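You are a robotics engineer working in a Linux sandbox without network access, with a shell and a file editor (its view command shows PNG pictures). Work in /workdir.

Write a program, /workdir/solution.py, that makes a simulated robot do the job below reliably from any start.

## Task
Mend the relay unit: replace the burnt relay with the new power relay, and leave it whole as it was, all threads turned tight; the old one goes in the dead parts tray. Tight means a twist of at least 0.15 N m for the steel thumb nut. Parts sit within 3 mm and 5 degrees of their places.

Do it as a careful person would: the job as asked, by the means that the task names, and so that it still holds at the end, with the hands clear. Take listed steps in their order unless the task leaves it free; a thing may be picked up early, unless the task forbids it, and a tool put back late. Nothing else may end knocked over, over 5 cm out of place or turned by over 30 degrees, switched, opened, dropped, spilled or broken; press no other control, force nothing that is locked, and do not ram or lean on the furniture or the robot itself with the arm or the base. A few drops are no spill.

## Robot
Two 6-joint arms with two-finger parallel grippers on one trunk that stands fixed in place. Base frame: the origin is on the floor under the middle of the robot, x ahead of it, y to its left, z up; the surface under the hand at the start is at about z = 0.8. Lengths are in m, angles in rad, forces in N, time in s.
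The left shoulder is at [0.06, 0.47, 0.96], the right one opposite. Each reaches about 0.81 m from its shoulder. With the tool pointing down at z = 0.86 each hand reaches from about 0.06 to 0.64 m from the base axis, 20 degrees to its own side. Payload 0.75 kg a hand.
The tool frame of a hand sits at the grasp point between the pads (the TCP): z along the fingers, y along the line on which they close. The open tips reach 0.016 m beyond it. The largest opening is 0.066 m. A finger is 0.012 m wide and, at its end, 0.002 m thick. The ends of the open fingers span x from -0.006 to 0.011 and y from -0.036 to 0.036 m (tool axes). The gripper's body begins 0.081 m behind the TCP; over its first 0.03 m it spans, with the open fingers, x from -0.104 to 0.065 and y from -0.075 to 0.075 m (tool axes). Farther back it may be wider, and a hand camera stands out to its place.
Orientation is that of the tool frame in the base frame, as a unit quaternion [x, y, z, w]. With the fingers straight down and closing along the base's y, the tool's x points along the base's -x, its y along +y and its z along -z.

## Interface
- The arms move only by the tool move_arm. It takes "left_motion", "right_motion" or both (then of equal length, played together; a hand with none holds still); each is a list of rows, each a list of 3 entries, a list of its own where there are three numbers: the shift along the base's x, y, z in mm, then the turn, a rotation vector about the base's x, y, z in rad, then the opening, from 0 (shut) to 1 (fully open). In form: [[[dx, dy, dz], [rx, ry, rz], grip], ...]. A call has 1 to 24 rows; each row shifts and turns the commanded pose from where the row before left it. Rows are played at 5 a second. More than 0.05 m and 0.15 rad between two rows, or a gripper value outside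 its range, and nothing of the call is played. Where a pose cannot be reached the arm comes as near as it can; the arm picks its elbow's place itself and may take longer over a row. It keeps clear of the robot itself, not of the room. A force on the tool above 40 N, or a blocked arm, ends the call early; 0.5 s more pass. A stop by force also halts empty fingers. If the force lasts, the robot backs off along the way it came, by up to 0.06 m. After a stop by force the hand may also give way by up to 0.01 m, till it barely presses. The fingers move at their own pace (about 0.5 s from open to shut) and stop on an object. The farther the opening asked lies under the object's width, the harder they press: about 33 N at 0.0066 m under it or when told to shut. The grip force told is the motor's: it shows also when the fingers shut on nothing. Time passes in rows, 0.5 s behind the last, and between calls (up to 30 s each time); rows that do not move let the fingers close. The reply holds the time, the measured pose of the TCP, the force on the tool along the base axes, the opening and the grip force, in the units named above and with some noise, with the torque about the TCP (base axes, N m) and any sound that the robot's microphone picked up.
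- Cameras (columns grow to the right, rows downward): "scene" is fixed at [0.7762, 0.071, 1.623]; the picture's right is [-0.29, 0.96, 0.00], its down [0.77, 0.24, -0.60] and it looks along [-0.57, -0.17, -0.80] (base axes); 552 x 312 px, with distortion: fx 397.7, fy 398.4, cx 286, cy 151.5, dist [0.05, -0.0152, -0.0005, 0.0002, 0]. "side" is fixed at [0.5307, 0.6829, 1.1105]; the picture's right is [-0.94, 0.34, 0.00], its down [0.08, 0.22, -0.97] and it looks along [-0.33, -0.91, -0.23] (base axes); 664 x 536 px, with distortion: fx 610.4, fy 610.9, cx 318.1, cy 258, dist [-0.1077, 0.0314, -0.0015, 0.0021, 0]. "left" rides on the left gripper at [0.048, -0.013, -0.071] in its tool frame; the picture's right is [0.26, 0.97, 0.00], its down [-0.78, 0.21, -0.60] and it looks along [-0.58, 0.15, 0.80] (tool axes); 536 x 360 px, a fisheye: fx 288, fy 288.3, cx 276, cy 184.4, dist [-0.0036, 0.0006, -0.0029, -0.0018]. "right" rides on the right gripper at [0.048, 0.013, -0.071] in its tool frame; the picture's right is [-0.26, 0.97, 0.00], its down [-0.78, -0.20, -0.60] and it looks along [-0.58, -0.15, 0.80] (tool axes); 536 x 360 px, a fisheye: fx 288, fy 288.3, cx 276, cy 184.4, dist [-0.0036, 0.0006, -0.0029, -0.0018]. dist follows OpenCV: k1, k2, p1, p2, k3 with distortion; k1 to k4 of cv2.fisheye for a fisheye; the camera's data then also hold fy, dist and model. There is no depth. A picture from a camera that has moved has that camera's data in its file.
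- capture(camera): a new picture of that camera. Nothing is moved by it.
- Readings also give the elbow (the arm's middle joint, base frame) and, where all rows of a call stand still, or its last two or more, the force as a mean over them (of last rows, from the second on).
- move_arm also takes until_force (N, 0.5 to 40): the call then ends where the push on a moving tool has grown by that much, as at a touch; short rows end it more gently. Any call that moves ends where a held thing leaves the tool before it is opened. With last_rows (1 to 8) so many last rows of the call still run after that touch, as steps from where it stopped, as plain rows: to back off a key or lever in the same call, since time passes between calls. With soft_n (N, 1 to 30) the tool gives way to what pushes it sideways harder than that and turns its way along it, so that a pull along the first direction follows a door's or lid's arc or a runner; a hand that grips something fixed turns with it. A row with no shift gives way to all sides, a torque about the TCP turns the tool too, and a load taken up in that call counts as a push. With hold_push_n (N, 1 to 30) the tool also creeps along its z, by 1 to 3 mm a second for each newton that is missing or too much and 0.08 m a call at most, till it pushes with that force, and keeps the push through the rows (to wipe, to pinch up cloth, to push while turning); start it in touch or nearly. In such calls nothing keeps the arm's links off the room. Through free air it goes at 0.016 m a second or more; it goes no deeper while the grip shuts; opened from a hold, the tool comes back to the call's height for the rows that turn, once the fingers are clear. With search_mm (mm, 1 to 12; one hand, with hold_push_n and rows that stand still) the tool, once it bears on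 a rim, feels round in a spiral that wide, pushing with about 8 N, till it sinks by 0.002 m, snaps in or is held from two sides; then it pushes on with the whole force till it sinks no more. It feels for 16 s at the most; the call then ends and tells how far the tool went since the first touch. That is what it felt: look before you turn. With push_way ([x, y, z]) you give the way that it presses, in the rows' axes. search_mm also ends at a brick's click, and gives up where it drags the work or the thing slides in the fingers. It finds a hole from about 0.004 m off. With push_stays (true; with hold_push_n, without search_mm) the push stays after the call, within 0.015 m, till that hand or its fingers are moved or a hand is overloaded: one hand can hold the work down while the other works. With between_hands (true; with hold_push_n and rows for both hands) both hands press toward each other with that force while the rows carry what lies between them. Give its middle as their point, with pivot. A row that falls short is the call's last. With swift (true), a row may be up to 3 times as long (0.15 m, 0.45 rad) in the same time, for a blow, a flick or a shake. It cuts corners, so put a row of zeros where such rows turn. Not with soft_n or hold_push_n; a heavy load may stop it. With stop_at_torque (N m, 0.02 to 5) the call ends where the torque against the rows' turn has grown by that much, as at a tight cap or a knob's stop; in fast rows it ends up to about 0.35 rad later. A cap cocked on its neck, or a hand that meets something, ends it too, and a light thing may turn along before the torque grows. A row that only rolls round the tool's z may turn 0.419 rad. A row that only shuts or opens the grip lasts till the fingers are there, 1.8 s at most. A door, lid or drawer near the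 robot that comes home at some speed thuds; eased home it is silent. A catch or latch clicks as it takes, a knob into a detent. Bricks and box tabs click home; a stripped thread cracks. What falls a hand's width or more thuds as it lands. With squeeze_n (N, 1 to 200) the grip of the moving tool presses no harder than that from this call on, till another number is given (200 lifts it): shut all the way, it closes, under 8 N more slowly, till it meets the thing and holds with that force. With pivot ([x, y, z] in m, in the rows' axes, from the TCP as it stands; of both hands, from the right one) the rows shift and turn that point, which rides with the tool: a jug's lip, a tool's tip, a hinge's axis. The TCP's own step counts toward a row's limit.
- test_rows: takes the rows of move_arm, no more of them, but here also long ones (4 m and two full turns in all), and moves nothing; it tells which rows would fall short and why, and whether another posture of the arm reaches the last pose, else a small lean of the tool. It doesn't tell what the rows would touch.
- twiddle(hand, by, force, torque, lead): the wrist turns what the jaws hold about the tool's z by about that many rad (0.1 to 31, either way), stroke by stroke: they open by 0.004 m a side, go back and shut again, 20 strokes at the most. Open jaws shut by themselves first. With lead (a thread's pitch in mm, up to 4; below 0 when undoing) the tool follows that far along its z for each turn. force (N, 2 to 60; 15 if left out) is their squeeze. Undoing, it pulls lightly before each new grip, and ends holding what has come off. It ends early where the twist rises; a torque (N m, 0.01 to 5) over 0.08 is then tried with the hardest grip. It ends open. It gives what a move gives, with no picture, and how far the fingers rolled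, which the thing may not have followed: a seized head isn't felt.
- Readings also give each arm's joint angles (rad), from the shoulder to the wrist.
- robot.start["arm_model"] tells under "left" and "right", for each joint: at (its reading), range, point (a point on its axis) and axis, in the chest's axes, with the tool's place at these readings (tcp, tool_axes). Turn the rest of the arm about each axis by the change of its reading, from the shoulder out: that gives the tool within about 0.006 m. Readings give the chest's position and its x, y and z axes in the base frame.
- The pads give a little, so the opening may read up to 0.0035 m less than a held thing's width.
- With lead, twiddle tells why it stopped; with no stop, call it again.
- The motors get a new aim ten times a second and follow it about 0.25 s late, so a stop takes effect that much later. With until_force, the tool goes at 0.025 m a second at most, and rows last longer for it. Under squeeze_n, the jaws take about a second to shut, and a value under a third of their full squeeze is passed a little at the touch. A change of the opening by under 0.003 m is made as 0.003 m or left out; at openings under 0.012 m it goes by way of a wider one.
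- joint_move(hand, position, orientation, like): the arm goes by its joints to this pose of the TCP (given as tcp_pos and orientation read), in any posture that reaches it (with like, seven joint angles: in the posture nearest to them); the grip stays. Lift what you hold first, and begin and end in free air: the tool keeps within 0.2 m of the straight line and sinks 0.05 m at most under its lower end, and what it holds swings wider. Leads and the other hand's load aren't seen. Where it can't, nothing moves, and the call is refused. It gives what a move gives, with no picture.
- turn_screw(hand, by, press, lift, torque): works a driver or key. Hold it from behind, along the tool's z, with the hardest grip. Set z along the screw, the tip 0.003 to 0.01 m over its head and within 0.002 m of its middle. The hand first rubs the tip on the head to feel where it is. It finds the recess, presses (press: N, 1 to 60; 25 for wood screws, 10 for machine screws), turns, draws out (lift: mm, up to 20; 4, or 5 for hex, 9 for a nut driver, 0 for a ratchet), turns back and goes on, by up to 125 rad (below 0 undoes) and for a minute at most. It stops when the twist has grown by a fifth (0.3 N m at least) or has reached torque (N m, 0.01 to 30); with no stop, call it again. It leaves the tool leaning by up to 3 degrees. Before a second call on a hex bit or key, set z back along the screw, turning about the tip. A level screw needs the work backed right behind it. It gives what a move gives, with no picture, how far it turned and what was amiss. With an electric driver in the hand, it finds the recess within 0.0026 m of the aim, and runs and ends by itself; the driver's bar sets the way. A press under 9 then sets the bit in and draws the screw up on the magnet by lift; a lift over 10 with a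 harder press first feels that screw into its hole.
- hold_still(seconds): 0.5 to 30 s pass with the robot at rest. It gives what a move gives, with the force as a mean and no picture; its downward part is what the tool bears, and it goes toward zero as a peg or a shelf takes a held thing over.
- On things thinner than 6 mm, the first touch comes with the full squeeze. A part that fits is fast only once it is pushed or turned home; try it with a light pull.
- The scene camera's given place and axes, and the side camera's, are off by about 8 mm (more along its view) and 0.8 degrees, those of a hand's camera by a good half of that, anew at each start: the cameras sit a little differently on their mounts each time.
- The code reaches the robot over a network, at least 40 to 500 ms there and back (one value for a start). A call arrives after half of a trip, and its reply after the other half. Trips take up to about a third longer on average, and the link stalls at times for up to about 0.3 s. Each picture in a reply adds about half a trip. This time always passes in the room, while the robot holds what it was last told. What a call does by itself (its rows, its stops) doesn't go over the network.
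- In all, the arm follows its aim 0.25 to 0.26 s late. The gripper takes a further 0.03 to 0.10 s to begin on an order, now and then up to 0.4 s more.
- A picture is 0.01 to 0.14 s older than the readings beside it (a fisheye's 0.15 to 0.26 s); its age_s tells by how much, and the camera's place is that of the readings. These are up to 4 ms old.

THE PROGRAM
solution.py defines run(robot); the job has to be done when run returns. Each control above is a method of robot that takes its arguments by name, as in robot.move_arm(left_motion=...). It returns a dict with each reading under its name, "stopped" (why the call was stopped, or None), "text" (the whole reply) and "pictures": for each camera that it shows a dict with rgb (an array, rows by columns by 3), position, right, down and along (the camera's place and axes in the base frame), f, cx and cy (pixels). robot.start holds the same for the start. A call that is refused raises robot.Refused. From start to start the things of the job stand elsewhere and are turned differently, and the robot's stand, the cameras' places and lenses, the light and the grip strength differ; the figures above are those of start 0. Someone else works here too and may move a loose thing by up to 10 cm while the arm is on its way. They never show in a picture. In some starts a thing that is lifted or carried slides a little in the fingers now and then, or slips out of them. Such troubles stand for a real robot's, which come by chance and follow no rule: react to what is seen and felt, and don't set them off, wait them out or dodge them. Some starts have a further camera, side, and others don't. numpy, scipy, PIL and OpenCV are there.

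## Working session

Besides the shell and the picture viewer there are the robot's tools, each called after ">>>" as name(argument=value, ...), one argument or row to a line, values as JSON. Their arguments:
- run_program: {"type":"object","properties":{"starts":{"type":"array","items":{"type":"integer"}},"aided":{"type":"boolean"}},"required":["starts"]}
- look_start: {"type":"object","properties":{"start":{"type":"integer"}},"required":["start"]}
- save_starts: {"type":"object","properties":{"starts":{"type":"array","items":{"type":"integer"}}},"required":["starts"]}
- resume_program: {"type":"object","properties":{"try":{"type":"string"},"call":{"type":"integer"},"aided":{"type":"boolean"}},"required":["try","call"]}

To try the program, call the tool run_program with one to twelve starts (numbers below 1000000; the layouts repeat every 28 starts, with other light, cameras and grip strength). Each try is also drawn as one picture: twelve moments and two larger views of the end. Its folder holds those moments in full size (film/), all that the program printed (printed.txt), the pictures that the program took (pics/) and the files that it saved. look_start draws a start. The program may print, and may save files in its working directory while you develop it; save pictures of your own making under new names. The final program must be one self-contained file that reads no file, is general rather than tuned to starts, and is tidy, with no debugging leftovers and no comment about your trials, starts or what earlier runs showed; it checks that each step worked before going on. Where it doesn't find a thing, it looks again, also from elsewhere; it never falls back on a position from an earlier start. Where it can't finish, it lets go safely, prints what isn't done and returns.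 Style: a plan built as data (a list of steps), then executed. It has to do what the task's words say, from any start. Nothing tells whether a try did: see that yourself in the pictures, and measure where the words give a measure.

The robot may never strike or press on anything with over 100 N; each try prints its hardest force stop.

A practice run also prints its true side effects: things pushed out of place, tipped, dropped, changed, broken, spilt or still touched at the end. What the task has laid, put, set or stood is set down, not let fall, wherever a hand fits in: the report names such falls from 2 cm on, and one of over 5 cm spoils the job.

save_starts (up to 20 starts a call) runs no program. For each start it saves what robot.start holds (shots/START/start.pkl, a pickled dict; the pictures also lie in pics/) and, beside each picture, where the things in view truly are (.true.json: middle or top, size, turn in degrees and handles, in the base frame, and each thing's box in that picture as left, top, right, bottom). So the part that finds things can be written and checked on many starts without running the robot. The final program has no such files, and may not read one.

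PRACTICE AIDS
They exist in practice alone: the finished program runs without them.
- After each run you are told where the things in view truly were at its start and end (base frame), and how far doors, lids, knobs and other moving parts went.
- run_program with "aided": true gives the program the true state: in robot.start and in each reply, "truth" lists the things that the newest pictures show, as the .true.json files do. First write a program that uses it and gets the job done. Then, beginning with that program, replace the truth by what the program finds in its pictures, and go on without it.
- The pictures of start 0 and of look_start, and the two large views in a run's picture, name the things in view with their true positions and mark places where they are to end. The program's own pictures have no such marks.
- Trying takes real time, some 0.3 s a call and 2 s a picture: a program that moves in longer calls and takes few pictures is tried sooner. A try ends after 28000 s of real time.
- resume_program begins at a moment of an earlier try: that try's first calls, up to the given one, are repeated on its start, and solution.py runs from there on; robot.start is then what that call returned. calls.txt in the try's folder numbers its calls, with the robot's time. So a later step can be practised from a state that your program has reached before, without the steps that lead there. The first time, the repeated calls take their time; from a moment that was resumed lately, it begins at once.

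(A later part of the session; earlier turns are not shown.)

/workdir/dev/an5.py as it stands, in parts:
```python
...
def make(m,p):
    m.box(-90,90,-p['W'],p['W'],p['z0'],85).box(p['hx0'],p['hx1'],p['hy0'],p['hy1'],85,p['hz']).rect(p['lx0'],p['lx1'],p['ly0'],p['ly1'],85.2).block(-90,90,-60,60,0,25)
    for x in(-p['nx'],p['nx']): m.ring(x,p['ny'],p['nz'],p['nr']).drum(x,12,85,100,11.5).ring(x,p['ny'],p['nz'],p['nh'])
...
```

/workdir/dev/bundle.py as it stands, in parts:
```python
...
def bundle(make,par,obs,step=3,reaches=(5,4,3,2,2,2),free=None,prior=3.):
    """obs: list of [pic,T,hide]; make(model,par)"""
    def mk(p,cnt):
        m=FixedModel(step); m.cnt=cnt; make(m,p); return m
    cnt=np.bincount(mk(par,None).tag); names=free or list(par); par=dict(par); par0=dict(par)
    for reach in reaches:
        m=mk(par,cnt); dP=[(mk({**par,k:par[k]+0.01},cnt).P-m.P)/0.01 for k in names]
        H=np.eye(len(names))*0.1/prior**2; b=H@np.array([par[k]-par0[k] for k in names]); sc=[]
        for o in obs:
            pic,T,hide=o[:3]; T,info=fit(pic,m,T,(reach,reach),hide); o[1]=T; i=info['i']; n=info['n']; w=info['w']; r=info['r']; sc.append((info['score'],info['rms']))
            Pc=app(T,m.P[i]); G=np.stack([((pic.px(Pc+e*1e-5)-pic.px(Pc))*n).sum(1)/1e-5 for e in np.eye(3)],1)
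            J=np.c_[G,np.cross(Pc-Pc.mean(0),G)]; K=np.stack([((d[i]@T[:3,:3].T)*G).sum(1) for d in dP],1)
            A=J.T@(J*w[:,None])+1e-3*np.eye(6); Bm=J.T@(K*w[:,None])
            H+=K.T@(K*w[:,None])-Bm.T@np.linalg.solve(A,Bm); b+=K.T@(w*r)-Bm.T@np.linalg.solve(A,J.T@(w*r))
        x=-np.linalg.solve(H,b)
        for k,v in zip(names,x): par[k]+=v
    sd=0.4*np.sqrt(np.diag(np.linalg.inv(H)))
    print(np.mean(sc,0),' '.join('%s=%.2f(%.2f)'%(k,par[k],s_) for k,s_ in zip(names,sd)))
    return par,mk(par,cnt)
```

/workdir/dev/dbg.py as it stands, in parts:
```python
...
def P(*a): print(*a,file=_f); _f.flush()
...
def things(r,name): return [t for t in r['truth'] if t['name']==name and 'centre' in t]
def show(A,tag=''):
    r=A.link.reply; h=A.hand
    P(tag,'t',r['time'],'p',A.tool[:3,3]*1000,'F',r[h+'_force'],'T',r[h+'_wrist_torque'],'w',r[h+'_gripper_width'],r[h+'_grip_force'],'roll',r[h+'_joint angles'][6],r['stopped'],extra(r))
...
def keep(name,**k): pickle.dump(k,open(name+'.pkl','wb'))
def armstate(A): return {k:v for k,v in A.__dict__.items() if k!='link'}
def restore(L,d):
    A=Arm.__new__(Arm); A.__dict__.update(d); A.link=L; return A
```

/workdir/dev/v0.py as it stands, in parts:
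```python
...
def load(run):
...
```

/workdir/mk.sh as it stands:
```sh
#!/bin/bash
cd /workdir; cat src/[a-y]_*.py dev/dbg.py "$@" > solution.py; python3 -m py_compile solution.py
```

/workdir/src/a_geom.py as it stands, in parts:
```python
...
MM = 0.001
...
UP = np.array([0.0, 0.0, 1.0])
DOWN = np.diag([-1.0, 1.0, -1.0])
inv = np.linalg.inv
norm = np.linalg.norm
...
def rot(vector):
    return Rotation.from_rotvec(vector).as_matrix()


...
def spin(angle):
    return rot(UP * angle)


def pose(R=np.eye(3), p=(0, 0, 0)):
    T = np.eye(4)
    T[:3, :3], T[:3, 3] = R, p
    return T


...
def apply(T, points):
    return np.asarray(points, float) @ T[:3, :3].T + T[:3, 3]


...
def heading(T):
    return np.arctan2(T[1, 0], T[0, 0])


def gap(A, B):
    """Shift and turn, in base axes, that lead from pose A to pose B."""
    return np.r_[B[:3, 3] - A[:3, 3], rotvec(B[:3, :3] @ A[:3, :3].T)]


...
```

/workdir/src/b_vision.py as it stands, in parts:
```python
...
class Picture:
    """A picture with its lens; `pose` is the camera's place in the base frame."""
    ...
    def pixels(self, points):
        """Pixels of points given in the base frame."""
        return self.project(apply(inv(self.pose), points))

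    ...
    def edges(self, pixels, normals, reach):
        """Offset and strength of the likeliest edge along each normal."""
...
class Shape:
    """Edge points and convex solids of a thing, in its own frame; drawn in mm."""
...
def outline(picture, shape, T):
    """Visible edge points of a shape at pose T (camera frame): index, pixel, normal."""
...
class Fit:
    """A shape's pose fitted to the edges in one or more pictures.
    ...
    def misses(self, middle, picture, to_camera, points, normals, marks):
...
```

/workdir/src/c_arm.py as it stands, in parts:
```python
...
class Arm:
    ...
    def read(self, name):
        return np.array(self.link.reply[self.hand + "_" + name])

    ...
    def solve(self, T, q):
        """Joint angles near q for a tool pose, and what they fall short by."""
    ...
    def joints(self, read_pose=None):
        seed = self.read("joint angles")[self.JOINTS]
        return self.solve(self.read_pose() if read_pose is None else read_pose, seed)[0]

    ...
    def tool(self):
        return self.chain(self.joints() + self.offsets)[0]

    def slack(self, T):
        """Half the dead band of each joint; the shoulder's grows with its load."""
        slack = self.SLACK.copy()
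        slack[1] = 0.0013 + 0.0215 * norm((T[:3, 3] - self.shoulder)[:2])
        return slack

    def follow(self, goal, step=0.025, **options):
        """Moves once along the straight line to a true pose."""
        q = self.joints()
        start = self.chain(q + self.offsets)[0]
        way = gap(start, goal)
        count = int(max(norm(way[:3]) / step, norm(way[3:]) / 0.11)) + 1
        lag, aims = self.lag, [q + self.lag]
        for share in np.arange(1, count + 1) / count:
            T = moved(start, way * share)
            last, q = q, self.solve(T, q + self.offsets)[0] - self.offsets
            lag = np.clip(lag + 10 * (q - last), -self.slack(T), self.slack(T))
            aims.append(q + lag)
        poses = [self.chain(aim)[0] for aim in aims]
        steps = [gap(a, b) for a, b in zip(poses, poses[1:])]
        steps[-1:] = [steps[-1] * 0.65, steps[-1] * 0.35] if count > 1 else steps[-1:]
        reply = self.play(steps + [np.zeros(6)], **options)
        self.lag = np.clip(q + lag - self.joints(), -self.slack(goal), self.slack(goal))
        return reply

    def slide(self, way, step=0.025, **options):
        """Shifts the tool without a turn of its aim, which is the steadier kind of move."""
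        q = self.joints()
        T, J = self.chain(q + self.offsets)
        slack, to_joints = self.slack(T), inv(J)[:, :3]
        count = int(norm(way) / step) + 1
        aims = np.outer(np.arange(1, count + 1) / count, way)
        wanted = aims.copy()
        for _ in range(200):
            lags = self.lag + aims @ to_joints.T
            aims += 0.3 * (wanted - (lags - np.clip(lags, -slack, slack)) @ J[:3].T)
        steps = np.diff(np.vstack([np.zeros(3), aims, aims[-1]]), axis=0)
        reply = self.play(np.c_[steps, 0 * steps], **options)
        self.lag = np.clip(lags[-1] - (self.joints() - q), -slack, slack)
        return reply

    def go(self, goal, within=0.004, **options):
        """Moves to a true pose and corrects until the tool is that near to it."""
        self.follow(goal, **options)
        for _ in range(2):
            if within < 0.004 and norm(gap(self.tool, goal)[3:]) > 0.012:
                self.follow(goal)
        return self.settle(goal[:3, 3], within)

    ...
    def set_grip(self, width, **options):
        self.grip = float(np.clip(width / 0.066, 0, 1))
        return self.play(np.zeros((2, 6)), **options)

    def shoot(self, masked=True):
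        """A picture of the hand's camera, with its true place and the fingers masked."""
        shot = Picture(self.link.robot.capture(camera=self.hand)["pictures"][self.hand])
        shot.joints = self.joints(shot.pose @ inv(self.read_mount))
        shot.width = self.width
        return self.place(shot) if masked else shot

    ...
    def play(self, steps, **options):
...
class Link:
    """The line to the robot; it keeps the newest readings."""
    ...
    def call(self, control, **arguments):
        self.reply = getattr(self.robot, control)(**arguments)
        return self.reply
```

```bash
cd /workdir; cd runs/017_start15; cat log.txt | cut -c1-900
```

```text
lift t 387.9 p [ 321.54 -113.53  913.76] F [-2.1, -4.2, -4.8] T [0.11, -0.06, 0.06] w 0.0125 33.1 roll -0.532 None []
[([0.319, -0.115, 0.873], -101.0, 1)]
lift t 389.6 p [ 321.09 -114.12  921.39] F [-0.1, -0.4, -6.8] T [0.04, -0.08, 0.03] w 0.0125 33.1 roll -0.531 None []
[([0.319, -0.116, 0.881], -101.0, 2)]
lift t 391.3 p [ 320.84 -113.72  933.37] F [-0.4, -0.5, -6.8] T [0.03, -0.1, 0.02] w 0.0125 33.1 roll -0.531 None []
[([0.318, -0.116, 0.893], -101.0, 2)]
lift t 392.9 p [ 321.28 -113.02  946.03] F [-0.4, -0.4, -6.8] T [0.03, -0.07, -0.05] w 0.0125 33.2 roll -0.531 None []
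[([0.319, -0.115, 0.906], -101.0, 2)]
lift t 394.6 p [ 322.24 -111.02  959.82] F [0.2, -1.1, -5.9] T [0.01, -0.11, -0.04] w 0.0125 33.1 roll -0.531 None []
[([0.32, -0.113, 0.92], -101.0, 2)]
lift t 396.2 p [ 324.21 -108.52  976.73] F [-1.1, -0.5, -6.4] T [-0.01, -0.09, -0.08] w 0.0125 32.2 roll -0.531 None []
[([0.322, -0.11, 0.936], -101.0, 2)]
lift t 397.9 p [ 325.99 -105.53  995.78] F [-2.7, -3.0, -5.8] T [0.0, -0.05, -0.07] w 0.0125 33.4 roll -0.536 None []
[([0.324, -0.107, 0.956], -101.0, 1)]
lift t 399.5 p [ 327.69 -103.15 1013.54] F [-4.2, -5.7, -5.9] T [0.05, -0.09, -0.08] w 0.0125 32.4 roll -0.536 None []
[([0.326, -0.105, 0.973], -101.0, 1)]
lift t 401.2 p [ 329.1  -100.68 1031.5 ] F [-7.6, -10.4, -6.3] T [0.04, -0.07, -0.08] w 0.0125 32.9 roll -0.536 None []
[([0.327, -0.102, 0.991], -101.0, 0)]
[([0.359, -0.565, 0.961], -101.0, 3)]
d t 410.8 p [ 359.66 -562.89  894.95] F [1.2, -1.8, 1.3] T [0.06, 0.06, 0.05] w 0.0125 33.3 roll -1.772 None []
d t 411.8 p [ 359.56 -562.74  890.79] F [1.1, -0.1, 1.0] T [0.05, 0.06, 0.05] w 0.0125 33.1 roll -1.772 None []
d t 412.9 p [ 359.65 -562.38  885.51] F [0.9, -1.6, 0.9] T [0.06, 0.05, 0.05] w 0.0125 33.5 roll -1.77 None []
d t 413.9 p [ 360.24 -562.    882.04] F [-0.3, -0.5, 3.7] T [-0.16, 0.17, 0.02] w 0.0125 33.2 roll -1.766 None []
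d t 414.9 p [ 360.43 -562.01  881.65] F [-2.8, 0.2, 15.6] T [0.19, 0.23, -0.03] w 0.0125 33.1 roll -1.765 None []
[([0.357, -0.565, 0.84], -101.0, 0)]
[{'name': 'relay unit', 'centre': [0.321, -0.115, 0.849], 'size': [0.18, 0.12, 0.098], 'yaw': -101.0, 'tilt': 0, 'foot_top_z': [0.8, 0.898]}, {'name': 'unit cover', 'centre': [0.357, -0.565, 0.84], 'size': [0.18, 0.12, 0.081], 'yaw': -101.0, 'tilt': 0, 'foot_top_z': [0.8, 0.881]}, {'name': 'power relay', 'centre': [0.302, -0.062, 0.855], 'size': [0.028, 0.024, 0.045], 'yaw': -101.0, 'tilt': 0, 'foot_top_z': [0.832, 0.877]}, {'name': 'power relay', 'centre': [0.36, -0.317, 0.833], 'size': [0.028, 0.024, 0.045], 'yaw': -83.0, 'tilt': 0, 'foot_top_z': [0.811, 0.856]}, {'name': 'power relay', 'centre': [0.284, -0.157, 0.855], 'size': [0.028, 0.024, 0.045], 'yaw': -101.0, 'tilt': 0, 'foot_top_z': [0.832, 0.877]}, {'name': 'burnt relay', 'centre': [0.293, -0.11, 0.855], 'size': [0.028, 0.024, 0.045], 'yaw': -101.0, 'tilt': 0, 'foot_top_z': [0.832, 0.877]}, {'name': 'relay holder', 'centre': [0
[{'name': 'relay unit', 'centre': [0.321, -0.115, 0.849], 'size': [0.18, 0.12, 0.098], 'yaw': -101.0, 'tilt': 0, 'foot_top_z': [0.8, 0.898]}, {'name': 'unit cover', 'centre': [0.357, -0.565, 0.84], 'size': [0.18, 0.12, 0.081], 'yaw': -101.0, 'tilt': 0, 'foot_top_z': [0.8, 0.881]}, {'name': 'power relay', 'centre': [0.302, -0.062, 0.855], 'size': [0.028, 0.024, 0.045], 'yaw': -101.0, 'tilt': 0, 'foot_top_z': [0.832, 0.877]}, {'name': 'power relay', 'centre': [0.36, -0.317, 0.833], 'size': [0.028, 0.024, 0.045], 'yaw': -83.0, 'tilt': 0, 'foot_top_z': [0.811, 0.856]}, {'name': 'power relay', 'centre': [0.284, -0.157, 0.855], 'size': [0.028, 0.024, 0.045], 'yaw': -101.0, 'tilt': 0, 'foot_top_z': [0.832, 0.877]}, {'name': 'burnt relay', 'centre':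 [0.293, -0.11, 0.855], 'size': [0.028, 0.024, 0.045], 'yaw': -101.0, 'tilt': 0, 'foot_top_z': [0.832, 0.877]}, {'name': 'relay holder', 'centre': [0
```

```bash
cd /workdir; cd runs/017_start15; python3 - <<'E'
import pickle,cv2,numpy as np
ims=[pickle.load(open(f'in{k}.pkl','rb'))['d']['rgb'][...,::-1] for k in (0,1,2,4)]
ims=[cv2.resize(i,None,fx=1.5,fy=1.5,interpolation=cv2.INTER_CUBIC) for i in ims]
cv2.imwrite('/workdir/v/a.png',np.vstack([np.hstack(ims[:2]),np.hstack(ims[2:])]))
E
ls pics/*png | tail -3
```

```text
pics/330_right.png
pics/333_scene.png
pics/334_side.png
```

View /workdir/v/a.png

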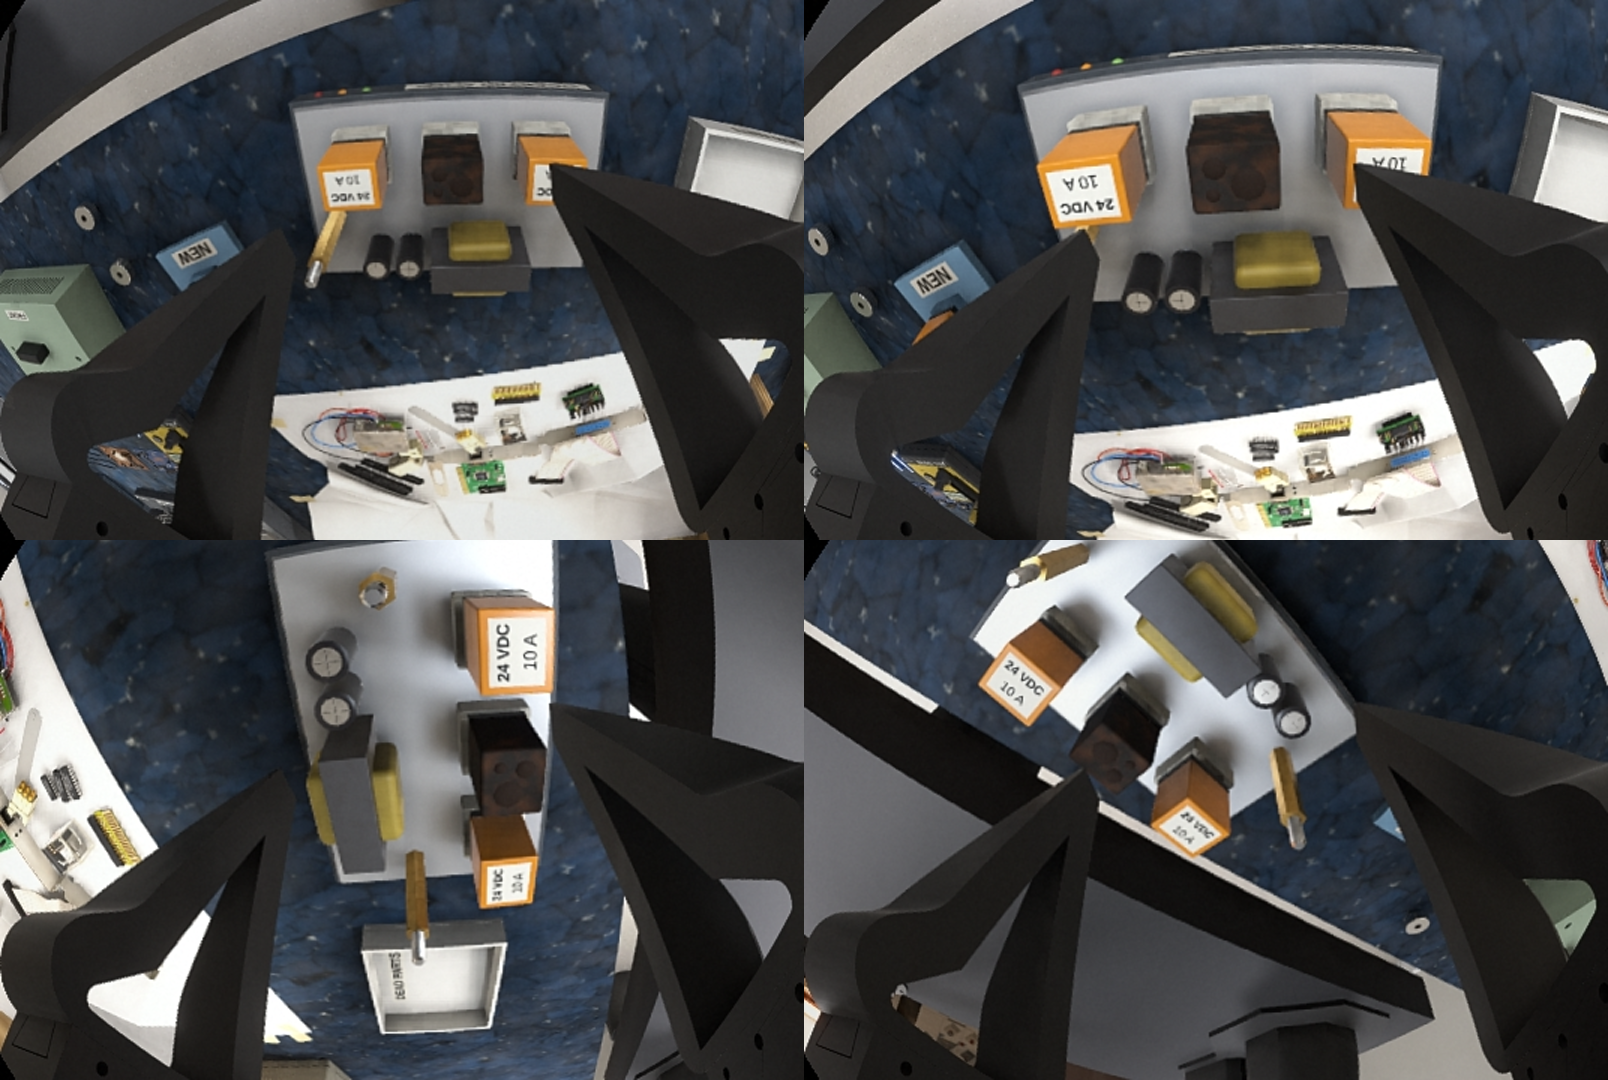

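```bash
cd /workdir; python3 - <<'E'
s=open('/workdir/src/c_arm.py').read()
s=s.replace('''        self.lag = np.clip(q + lag - self.joints(), -self.slack(goal), self.slack(goal))
''','''        self.note_lag(lag, q - self.joints(), self.slack(goal))
''')
s=s.replace('''        self.lag = np.clip(lags[-1] - (self.joints() - q), -slack, slack)
        return reply
''','''        lag = np.clip(lags[-1], -slack, slack)
        self.note_lag(lag, q + lags[-1] - lag - self.joints(), slack)
        return reply

    def note_lag(self, lag, short, slack):
        """Keeps where each joint rests in its dead band; one that was dragged is at the edge."""
        dragged = np.abs(lag) > 0.99 * slack
        self.lag = np.clip(lag + np.where(dragged, 0.2, 1.0) * short, -slack, slack)
''')
open('/workdir/src/c_arm.py','w').write(s)
E
tail -4 runs/017_start15/calls.txt; cat > dev/e8.py <<'E'
def tr(robot,name,cam='right'):
    r=robot.capture(camera=cam)
    return [(t['centre'],t['yaw'],t['tilt']) for n in name for t in things(r,n)]
def run(robot):
    d=pickle.load(open('/workdir/runs/017_start15/s4.pkl','rb')); L=Link(robot); A=restore(L,d['A']); B=restore(L,d['B']); B.axis=-UP; U=d['U']
    R=spin(heading(U)+np.pi)@DOWN; A.grip=0.55; n=0
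    def snap(A,tag):
        L.call('hold_still',seconds=0.5); s=A.shoot(); keep(tag,d=s.__dict__)
    p=apply(U,[0,-0.0285,0.075])
    A.go(pose(R,p+UP*0.06)); snap(A,'p0'); A.go(pose(R,p+UP*0.025),0.002); snap(A,'p1'); A.go(pose(R,p),0.0007); snap(A,'p2')
    A.set_grip(0); show(A,'grip'); snap(A,'p3'); keep('s5',A=armstate(A),B=d['B'],U=U)
    z0=A.tool[2,3]
    for i in range(14):
        A.slide(UP*0.002); show(A,'pull')
        if i%3==2: P(tr(robot,['burnt relay','relay unit']))
        if A.tool[2,3]>z0+0.016: break
    A.slide(UP*0.03,step=0.006); snap(A,'p4'); A.slide(UP*0.04,step=0.01); P(tr(robot,['burnt relay','relay unit'],'side'))
    for k,(dx,dy,z,roll) in enumerate(((-0.06,0.0,0.96,0),(-0.045,0.035,0.95,1.57),(-0.045,0.0,0.95,-1.57))):
        Rr=spin(roll); A.go(pose(Rr@DOWN,np.r_[p[:2],z]+Rr@[dx,dy,0])); snap(A,'q%d'%k)
    keep('s6',A=armstate(A),B=d['B'],U=U)
    G=pose(rot([1.5,0,0])@spin(np.pi/2)@DOWN,[0.33,-0.1,1.08]); A.go(pose(spin(np.pi/2)@DOWN,[0.3,-0.2,1.08])); A.go(G); show(A,'shown')
    B.go(pose(DOWN,[0.29,0.1,1.1])); B.go(pose(rot([-1.2,0,0])@spin(-np.pi/2)@DOWN,[0.33,0.02,1.08])); show(B,'left'); snap(B,'l0')
    B.go(pose(rot([-1.2,0,0])@spin(-np.pi/2)@DOWN,[0.33,-0.03,1.07])); snap(B,'l1'); robot.capture(camera='scene'); robot.capture(camera='side')
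E
./mk.sh dev/e8.py
```

```text
285 448.3 s capture
286 453.7 s move_arm
287 453.8 s capture
288 454.0 s capture
```

```bash
cd /workdir; sed -i 's/\[0.33,0.02,1.08\]/[0.33,0.04,1.09]/; s/\[0.33,-0.03,1.07\]/[0.33,-0.005,1.09]/' dev/e8.py; ./mk.sh dev/e8.py
```

```text
(no output)
```

>>> resume_program(
  try="017_start15",
  call=286,
  aided=true,
)

```text
start 15: the program ran to its end; ended at 533 s after 59 calls; force stops 0; side effects: ru burnt is still touched; picture: runs/018_start15/film.png
truly, at the start (base frame, m): relay unit middle [0.322, -0.112, 0.849], turned -100.0 degrees; unit cover middle [0.322, -0.112, 0.864], turned -100.0 degrees; power relay middle [0.36, -0.317, 0.833], turned -83.0 degrees; steel thumb nut middle [0.346, -0.046, 0.892], turned -100.0 degrees; steel thumb nut middle [0.321, -0.183, 0.892], turned -100.0 degrees; dead parts tray top [0.37, 0.101, 0.804], turned -103.0 degrees; dead parts tray middle [0.37, 0.101, 0.812], turned -103.0 degrees; relay holder middle [0.358, -0.318, 0.814], turned -83.0 degrees; jumper board middle [0.567, -0.033, 0.811], turned -73.0 degrees; edge connector adapter middle [0.55, -0.099, 0.804], turned -95.0 degrees; chip tester power switch middle [0.567, 0.294, 0.845], slid to 0.0 (shut 0.0, open 0.012); tin signal modulator middle [0.578, -0.243, 0.813], turned -98.0 degrees; 20-pin memory chip marked 006 middle [0.554, -0.15, 0.805], turned -102.0 degrees; printer port bracket middle [0.627, -0.022, 0.813], turned -82.0 degrees; clear relay middle [0.598, -0.108, 0.812], turned -83.0 degrees; 20-pin memory chip marked 005 middle [0.564, -0.151, 0.805], turned -112.0 degrees
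truly, at the end (base frame, m): relay unit middle [0.308, -0.119, 0.849], turned -100.0 degrees; unit cover middle [0.357, -0.565, 0.84], turned -101.0 degrees; power relay middle [0.289, -0.067, 0.855], turned -100.0 degrees; power relay middle [0.36, -0.317, 0.833], turned -83.0 degrees; power relay middle [0.272, -0.162, 0.855], turned -100.0 degrees; steel thumb nut middle [0.328, -0.412, 0.807], turned -6.0 degrees; steel thumb nut middle [0.267, -0.413, 0.807], turned -30.0 degrees; burnt relay middle [0.329, -0.076, 1.075], turned -105.0 degrees; dead parts tray top [0.37, 0.101, 0.804], turned -103.0 degrees; dead parts tray middle [0.37, 0.101, 0.812], turned -103.0 degrees; relay holder middle [0.358, -0.318, 0.814], turned -83.0 degrees; edge connector adapter middle [0.55, -0.099, 0.804], turned -95.0 degrees; 20-pin memory chip marked 006 middle [0.554, -0.15, 0.805], turned -102.0 degrees; jumper board middle [0.567, -0.033, 0.811], turned -73.0 degrees; 20-pin memory chip marked 005 middle [0.564, -0.151, 0.805], turned -112.0 degrees; 16-pin memory chip middle [0.578, -0.154, 0.805], turned -98.0 degrees
truly, parts that move: chip tester power switch slides from 0 (shut) to 12 (open) mm: 0 at the start, 0 to 0 on the way, 0 at the end; cell tester load key slides from 0 (shut) to 2 (open) mm: -0 at the start, -0 to -0 on the way, -0 at the end; chip tester test key slides from 0 (shut) to 2 (open) mm: -0 at the start, -0 to -0 on the way, -0 at the end
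```

```bash
cd /workdir; cd runs/018_start15; cat log.txt | cut -c1-200; cat > /workdir/dev/pk.py <<'E'
import pickle,cv2,numpy as np,sys
n=int(sys.argv[1]); sc=float(sys.argv[2])
ims=[pickle.load(open(f'{k}.pkl','rb'))['d']['rgb'][...,::-1] for k in sys.argv[3:]]
ims=[cv2.resize((255*(i/255.)**0.8).astype(np.uint8),None,fx=sc,fy=sc,interpolation=cv2.INTER_CUBIC) for i in ims]
while len(ims)%n: ims.append(ims[0]*0)
cv2.imwrite('/workdir/v/a.png',np.vstack([np.hstack(ims[i:i+n]) for i in range(0,len(ims),n)]))
E
python3 /workdir/dev/pk.py 3 1.15 p3 p4 q0 q1 l0 l1
```

```text
grip t 467.1 p [ 295.3  -107.91  874.78] F [-3.5, -5.3, 0.5] T [0.07, 0.1, -0.03] w 0.0227 32.7 roll -0.478 None []
pull t 469.6 p [ 295.2  -107.9   874.88] F [-3.6, -4.8, -6.7] T [0.24, -0.1, -0.02] w 0.0227 32.9 roll -0.478 None []
pull t 470.6 p [ 295.   -108.    874.88] F [-3.6, -5.0, -12.8] T [0.33, -0.18, 0.02] w 0.0227 33.6 roll -0.478 None []
pull t 471.6 p [ 294.66 -108.69  876.31] F [-3.7, -4.5, -13.8] T [0.3, -0.12, 0.12] w 0.0227 32.7 roll -0.48 None []
[([0.292, -0.11, 0.856], -101.0, 1), ([0.32, -0.116, 0.849], -100.0, 1)]
pull t 472.9 p [ 294.94 -108.78  877.99] F [-2.8, -4.5, -15.0] T [0.34, -0.17, 0.13] w 0.0227 33.2 roll -0.48 None []
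pull t 473.9 p [ 294.83 -108.98  878.48] F [-1.7, -3.5, -15.6] T [0.32, -0.2, 0.2] w 0.0227 33.1 roll -0.48 None []
pull t 475.0 p [ 294.71 -109.27  879.34] F [-0.1, -3.3, -16.7] T [0.24, -0.28, 0.18] w 0.0227 32.8 roll -0.485 None []
[([0.293, -0.111, 0.859], -100.0, 1), ([0.321, -0.116, 0.851], -100.0, 2)]
pull t 476.3 p [ 295.41 -109.36  880.54] F [-1.7, -4.4, -16.8] T [0.25, -0.24, 0.23] w 0.0227 33.4 roll -0.487 None []
pull t 477.3 p [ 295.59 -109.45  881.81] F [-0.6, -3.3, -17.8] T [0.28, -0.28, 0.2] w 0.0227 33.2 roll -0.487 None []
pull t 478.4 p [ 295.39 -109.75  882.1 ] F [1.0, -2.0, -18.8] T [0.26, -0.26, 0.23] w 0.0227 33.1 roll -0.489 None []
[([0.293, -0.112, 0.862], -100.0, 1), ([0.321, -0.117, 0.852], -99.0, 4)]
pull t 479.6 p [ 295.67 -109.64  883.08] F [0.5, -2.1, -18.7] T [0.29, -0.2, 0.28] w 0.0227 33.0 roll -0.49 None []
pull t 480.6 p [ 295.67 -109.94  883.97] F [2.3, -1.4, -18.7] T [0.28, -0.19, 0.3] w 0.0227 32.9 roll -0.49 None []
pull t 481.7 p [ 296.05 -110.13  885.74] F [0.6, -1.8, -19.4] T [0.3, -0.18, 0.27] w 0.0227 32.5 roll -0.49 None []
[([0.294, -0.113, 0.866], -100.0, 2), ([0.322, -0.118, 0.854], -99.0, 6)]
pull t 482.9 p [ 296.05 -110.23  886.14] F [2.9, 0.5, -20.5] T [0.3, -0.24, 0.26] w 0.0227 32.6 roll -0.49 None []
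pull t 484.0 p [ 295.94 -110.33  887.22] F [2.9, 0.2, -20.5] T [0.28, -0.29, 0.25] w 0.0227 33.0 roll -0.49 None []
[([0.296, -0.107, 0.952], -100.0, 1), ([0.308, -0.119, 0.849], -100.0, 0)]
shown t 520.3 p [ 331.68  -98.91 1080.62] F [0.5, 0.4, 2.7] T [-0.17, 0.04, -0.07] w 0.0227 32.8 roll -2.272 None []
left t 528.6 p [ 328.4   39.2 1084.6] F [-5.7, 4.6, 0.4] T [0.06, -0.01, 0.1] w 0.0659 0.1 roll -1.637 None []
```

View /workdir/v/a.png

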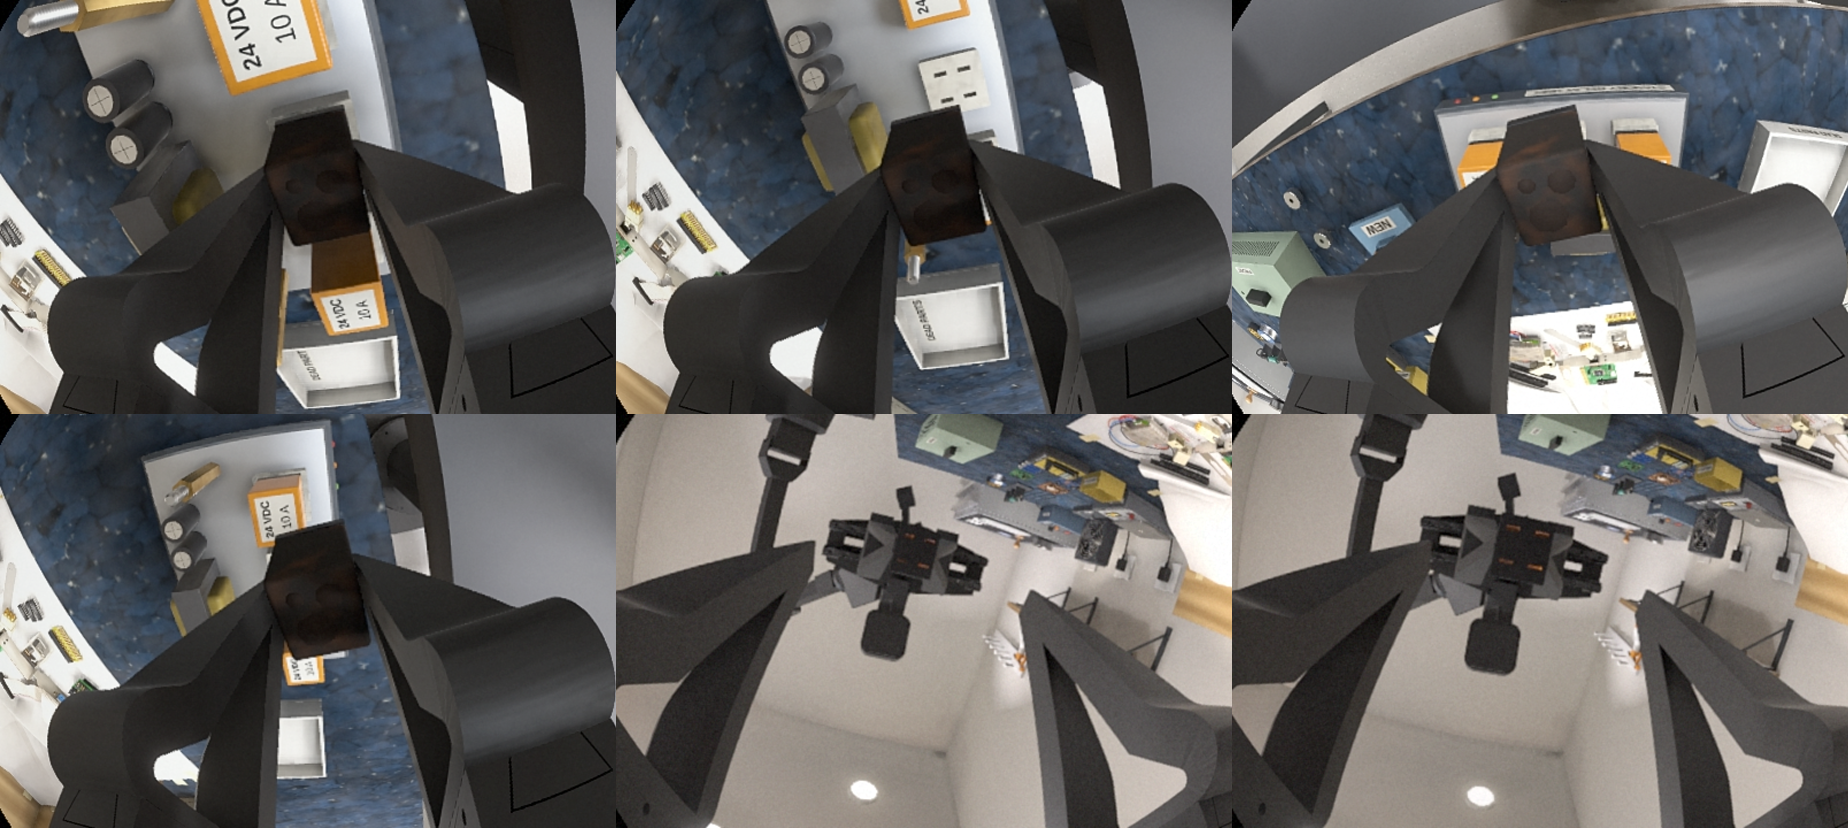

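```bash
cd /workdir; grep " 467.1 s" runs/018_start15/calls.txt; cat > dev/e9.py <<'E'
def tr(robot,name,cam='right'):
    r=robot.capture(camera=cam)
    return [(t['centre'],t['yaw'],t['tilt']) for n in name for t in things(r,n)]
def run(robot):
    d=pickle.load(open('/workdir/runs/018_start15/s5.pkl','rb')); L=Link(robot); A=restore(L,d['A']); U=d['U']
    z0=A.tool[2,3]; Z=np.zeros(6)
    def pull(f):
        for i in range(4):
            if A.read('force')[2]<-f or A.tool[2,3]>z0+0.012: break
            A.play([np.r_[0,0,0.0016,0,0,0],Z])
    def rock(ax,a):
        w=U[:3,ax]*a; piv=np.array([0,0,-0.035]); return np.r_[piv-rot(w)@piv,w]
    for ax,a in ((0,0.05),(0,0.1),(1,0.06),(1,0.12),(2,0.08)):
        for k in range(2):
            pull(9)
            for sg in(1,-1):
                s=rock(ax,a*sg); A.play([s/2,s/2,Z]); show(A,'rock %d %g'%(ax,a*sg)); A.play([-s/2,-s/2,Z])
        show(A,'mid'); P(tr(robot,['burnt relay','relay unit']))
        if A.tool[2,3]>z0+0.012: return
    for i in range(25):
        A.play([np.r_[0,0,0.003,0,0,0],Z]); show(A,'pull')
        if i%3==2: P(tr(robot,['burnt relay','relay unit']))
        if A.read('force')[2]>-7: break
    P(tr(robot,['burnt relay','relay unit']))
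E
./mk.sh dev/e9.py
```

```text
298 467.1 s move_arm
```

>>> resume_program(
  try="018_start15",
  call=298,
  aided=true,
)

```text
start 15: the program ran to its end; ended at 501 s after 31 calls; force stops 0; side effects: ru burnt is still touched; picture: runs/019_start15/film.png
truly, at the start (base frame, m): relay unit middle [0.322, -0.112, 0.849], turned -100.0 degrees; unit cover middle [0.322, -0.112, 0.864], turned -100.0 degrees; power relay middle [0.36, -0.317, 0.833], turned -83.0 degrees; steel thumb nut middle [0.346, -0.046, 0.892], turned -100.0 degrees; steel thumb nut middle [0.321, -0.183, 0.892], turned -100.0 degrees; dead parts tray top [0.37, 0.101, 0.804], turned -103.0 degrees; dead parts tray middle [0.37, 0.101, 0.812], turned -103.0 degrees; relay holder middle [0.358, -0.318, 0.814], turned -83.0 degrees; jumper board middle [0.567, -0.033, 0.811], turned -73.0 degrees; edge connector adapter middle [0.55, -0.099, 0.804], turned -95.0 degrees; chip tester power switch middle [0.567, 0.294, 0.845], slid to 0.0 (shut 0.0, open 0.012); tin signal modulator middle [0.578, -0.243, 0.813], turned -98.0 degrees; 20-pin memory chip marked 006 middle [0.554, -0.15, 0.805], turned -102.0 degrees; printer port bracket middle [0.627, -0.022, 0.813], turned -82.0 degrees; clear relay middle [0.598, -0.108, 0.812], turned -83.0 degrees; 20-pin memory chip marked 005 middle [0.564, -0.151, 0.805], turned -112.0 degrees
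truly, at the end (base frame, m): relay unit middle [0.319, -0.116, 0.849], turned -100.0 degrees; unit cover middle [0.357, -0.565, 0.84], turned -101.0 degrees; power relay middle [0.299, -0.064, 0.855], turned -100.0 degrees; power relay middle [0.36, -0.317, 0.833], turned -83.0 degrees; power relay middle [0.283, -0.159, 0.855], turned -100.0 degrees; steel thumb nut middle [0.328, -0.412, 0.807], turned -6.0 degrees; steel thumb nut middle [0.267, -0.413, 0.807], turned -30.0 degrees; burnt relay middle [0.296, -0.109, 0.87], turned -100.0 degrees; dead parts tray top [0.37, 0.101, 0.804], turned -103.0 degrees; relay holder middle [0.358, -0.318, 0.814], turned -83.0 degrees; dead parts tray middle [0.37, 0.101, 0.812], turned -103.0 degrees; edge connector adapter middle [0.55, -0.099, 0.804], turned -95.0 degrees; 20-pin memory chip marked 006 middle [0.554, -0.15, 0.805], turned -102.0 degrees; 20-pin memory chip marked 005 middle [0.564, -0.151, 0.805], turned -112.0 degrees; glue flake middle [0.521, -0.267, 0.802], turned -70.0 degrees; jumper board middle [0.567, -0.033, 0.811], turned -73.0 degrees
truly, parts that move: chip tester power switch slides from 0 (shut) to 12 (open) mm: 0 at the start, 0 to 0 on the way, 0 at the end
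```

```bash
cd /workdir; cd runs/019_start15; cat log.txt | sed 's/ w 0.*//; s/ t [0-9.]* / /'
```

```text
rock 0 0.05 p [ 294.14 -107.29  875.28] F [3.3, 5.4, -0.6] T [0.13, 0.3, 0.07]
rock 0 -0.05 p [ 297.13 -108.39  875.59] F [-4.5, -5.0, -8.0] T [0.16, -0.27, -0.08]
rock 0 0.05 p [ 294.24 -107.07  875.67] F [6.2, 8.6, -6.9] T [-0.04, 0.18, 0.06]
rock 0 -0.05 p [ 294.76 -109.5   877.02] F [-4.1, -5.3, -13.1] T [0.21, -0.29, 0.08]
mid p [ 293.98 -108.85  877.1 ] F [0.6, 2.9, -7.0] T [0.02, 0.16, 0.19]
[([0.291, -0.111, 0.857], -100.0, 1), ([0.319, -0.116, 0.849], -100.0, 0)]
rock 0 0.1 p [ 290.47 -108.2   877.35] F [3.7, 7.1, -3.7] T [-0.22, 0.25, 0.18]
rock 0 -0.1 p [ 299.29 -108.58  888.39] F [-6.2, -7.5, 0.1] T [0.04, -0.07, -0.05]
rock 0 0.1 p [ 294.   -106.25  888.36] F [4.6, 8.1, -2.4] T [-0.05, 0.04, 0.06]
rock 0 -0.1 p [ 298.35 -108.99  895.38] F [-4.9, -7.8, -1.8] T [0.0, -0.09, -0.05]
mid p [ 299.14 -105.95  890.24] F [5.4, 8.4, -1.3] T [0.0, 0.08, 0.04]
[([0.296, -0.109, 0.87], -100.0, 1), ([0.319, -0.116, 0.849], -100.0, 0)]
```

```bash
cd /workdir; cat > dev/lib.py <<'E'
import glob,os,pickle,sys
_cwd=os.getcwd(); os.chdir('/tmp')
for f in sorted(glob.glob('/workdir/src/[a-y]_*.py'))+['/workdir/dev/dbg.py']: exec(compile(open(f).read(),f,'exec'))
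os.chdir(_cwd)
def pic(path):
    s=Picture.__new__(Picture); s.__dict__.update(pickle.load(open('/workdir/runs/'+path+'.pkl','rb'))['d']); return s
def sheet(ims,n,f='/workdir/v/a.png'):
    ims=list(ims); H=max(i.shape[0] for i in ims); W=max(i.shape[1] for i in ims)
    ims=[np.pad(i,((0,H-i.shape[0]),(0,W-i.shape[1]),(0,0))) for i in ims]
    while len(ims)%n: ims.append(np.zeros_like(ims[0]))
    cv2.imwrite(f,np.ascontiguousarray(np.vstack([np.hstack(ims[i:i+n]) for i in range(0,len(ims),n)])[...,::-1]))
def ortho(s,T,z,x0,x1,y0,y1,sc=5,gam=0.7,grid=10):
    X,Y=np.meshgrid(np.arange(x0,x1,1/sc),np.arange(y1,y0,-1/sc))
    uv=s.pixels(apply(T,np.stack([X,Y,X*0+z],-1)*MM)).astype(np.float32)
    im=cv2.remap((255*(s.rgb/255.)**gam).astype(np.uint8),uv[...,0],uv[...,1],cv2.INTER_CUBIC)
    if grid:
        for x in range(int(np.ceil(x0/grid))*grid,int(x1),grid):
            for y in range(int(np.ceil(y0/grid))*grid,int(y1),grid): cv2.circle(im,(int((x-x0)*sc),int((y1-y)*sc)),2 if x==0 or y==0 else 1,(255,0,255),-1)
    return im
class Fixed(Shape):
    cnt=None
    def add(self,p,w):
        self.n=getattr(self,'n',[])+[len(p)]; return Shape.add(self,p,w)
    def line(self,a,b):
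        if self.cnt is None: return Shape.line(self,a,b)
        a,way=np.array(a,float),np.subtract(b,a); trim=min(1/norm(way),0.25); sh=np.linspace(trim,1-trim,self.cnt[len(getattr(self,'n',[]))])[:,None]
        return self.add(a+sh*way,way+0*sh)
    def ring(self,x,y,z,r):
        if self.cnt is None: return Shape.ring(self,x,y,z,r)
        a=np.linspace(0,2*np.pi,self.cnt[len(getattr(self,'n',[]))],endpoint=False); sp=np.c_[np.cos(a),np.sin(a),0*a]
        return self.add([x,y,z]+r*sp,np.cross(UP,sp))
def bundle(make,par,obs,step=2,reaches=(6,5,4,3,2,2,2),free=None,prior=2.,spread=[0.001]*3+[0.004]*3):
    """obs: [pic, T(thing in base)]"""
    def mk(p,cnt):
        m=Fixed(step); m.cnt=cnt; make(m,p); return m
    cnt=mk(par,None).n; names=free or list(par); par=dict(par); par0=dict(par); G0=[o[1].copy() for o in obs]
    for reach in reaches:
        m=mk(par,cnt); dP=[(mk({**par,k:par[k]+0.01},cnt).points-m.points)/0.01 for k in names]
        H=np.eye(len(names))*0.1/prior**2; b=H@np.array([par[k]-par0[k] for k in names]); sc=[]
        for o,g in zip(obs,G0):
            s=o[0]; f=Fit(m,[(s,s.pose)],g if reach>3 else o[1],spread,(reach,reach)); o[1]=f.pose; T=inv(s.pose)@f.pose; sc.append(f.score)
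            i,px,n=outline(s,m,T); off,st=s.edges(px,n,reach); r,J=f.misses(np.eye(4),s,inv(s.pose),m.points[i],n,px+n*off[:,None])
            w=np.clip(st/8-0.4,0,1)/(1+(r/max(0.35*reach,0.6))**2)**2
            K=np.stack([(d[i]*J[:,:3]).sum(1) for d in dP],1); W=np.diag(0.25/np.square(spread))
            A=J.T@(J*w[:,None])+W; Bm=J.T@(K*w[:,None]); e=gap(np.eye(4),inv(g)@f.pose)
            H+=K.T@(K*w[:,None])-Bm.T@np.linalg.solve(A,Bm); b+=K.T@(w*r)-Bm.T@np.linalg.solve(A,J.T@(w*r)+W@e)
        x=-np.linalg.solve(H,b)
        for k,v in zip(names,x): par[k]+=v
    sd=0.4*np.sqrt(np.diag(inv(H)))
    print(np.round(sc,2),' '.join('%s=%.2f(%.2f)'%(k,par[k],s_) for k,s_ in zip(names,sd)))
    return par,mk(par,cnt)
E
cat > dev/an11.py <<'E'
exec(open('/workdir/dev/lib.py').read())
U=pickle.load(open('runs/017_start15/s4.pkl','rb'))['U']; print(U)
S=[pic('017_start15/in%d'%k) for k in range(5)]
ims=[ortho(S[k],U,z,-100,100,-70,70,4) for k,z in((1,26),(2,26),(1,77),(2,77))]
sheet(ims,2)
E
python3 dev/an11.py
```

```text
[[-0.18  0.98 -0.    0.32]
 [-0.98 -0.18  0.   -0.11]
 [ 0.    0.    1.    0.8 ]
 [ 0.    0.    0.    1.  ]]
```

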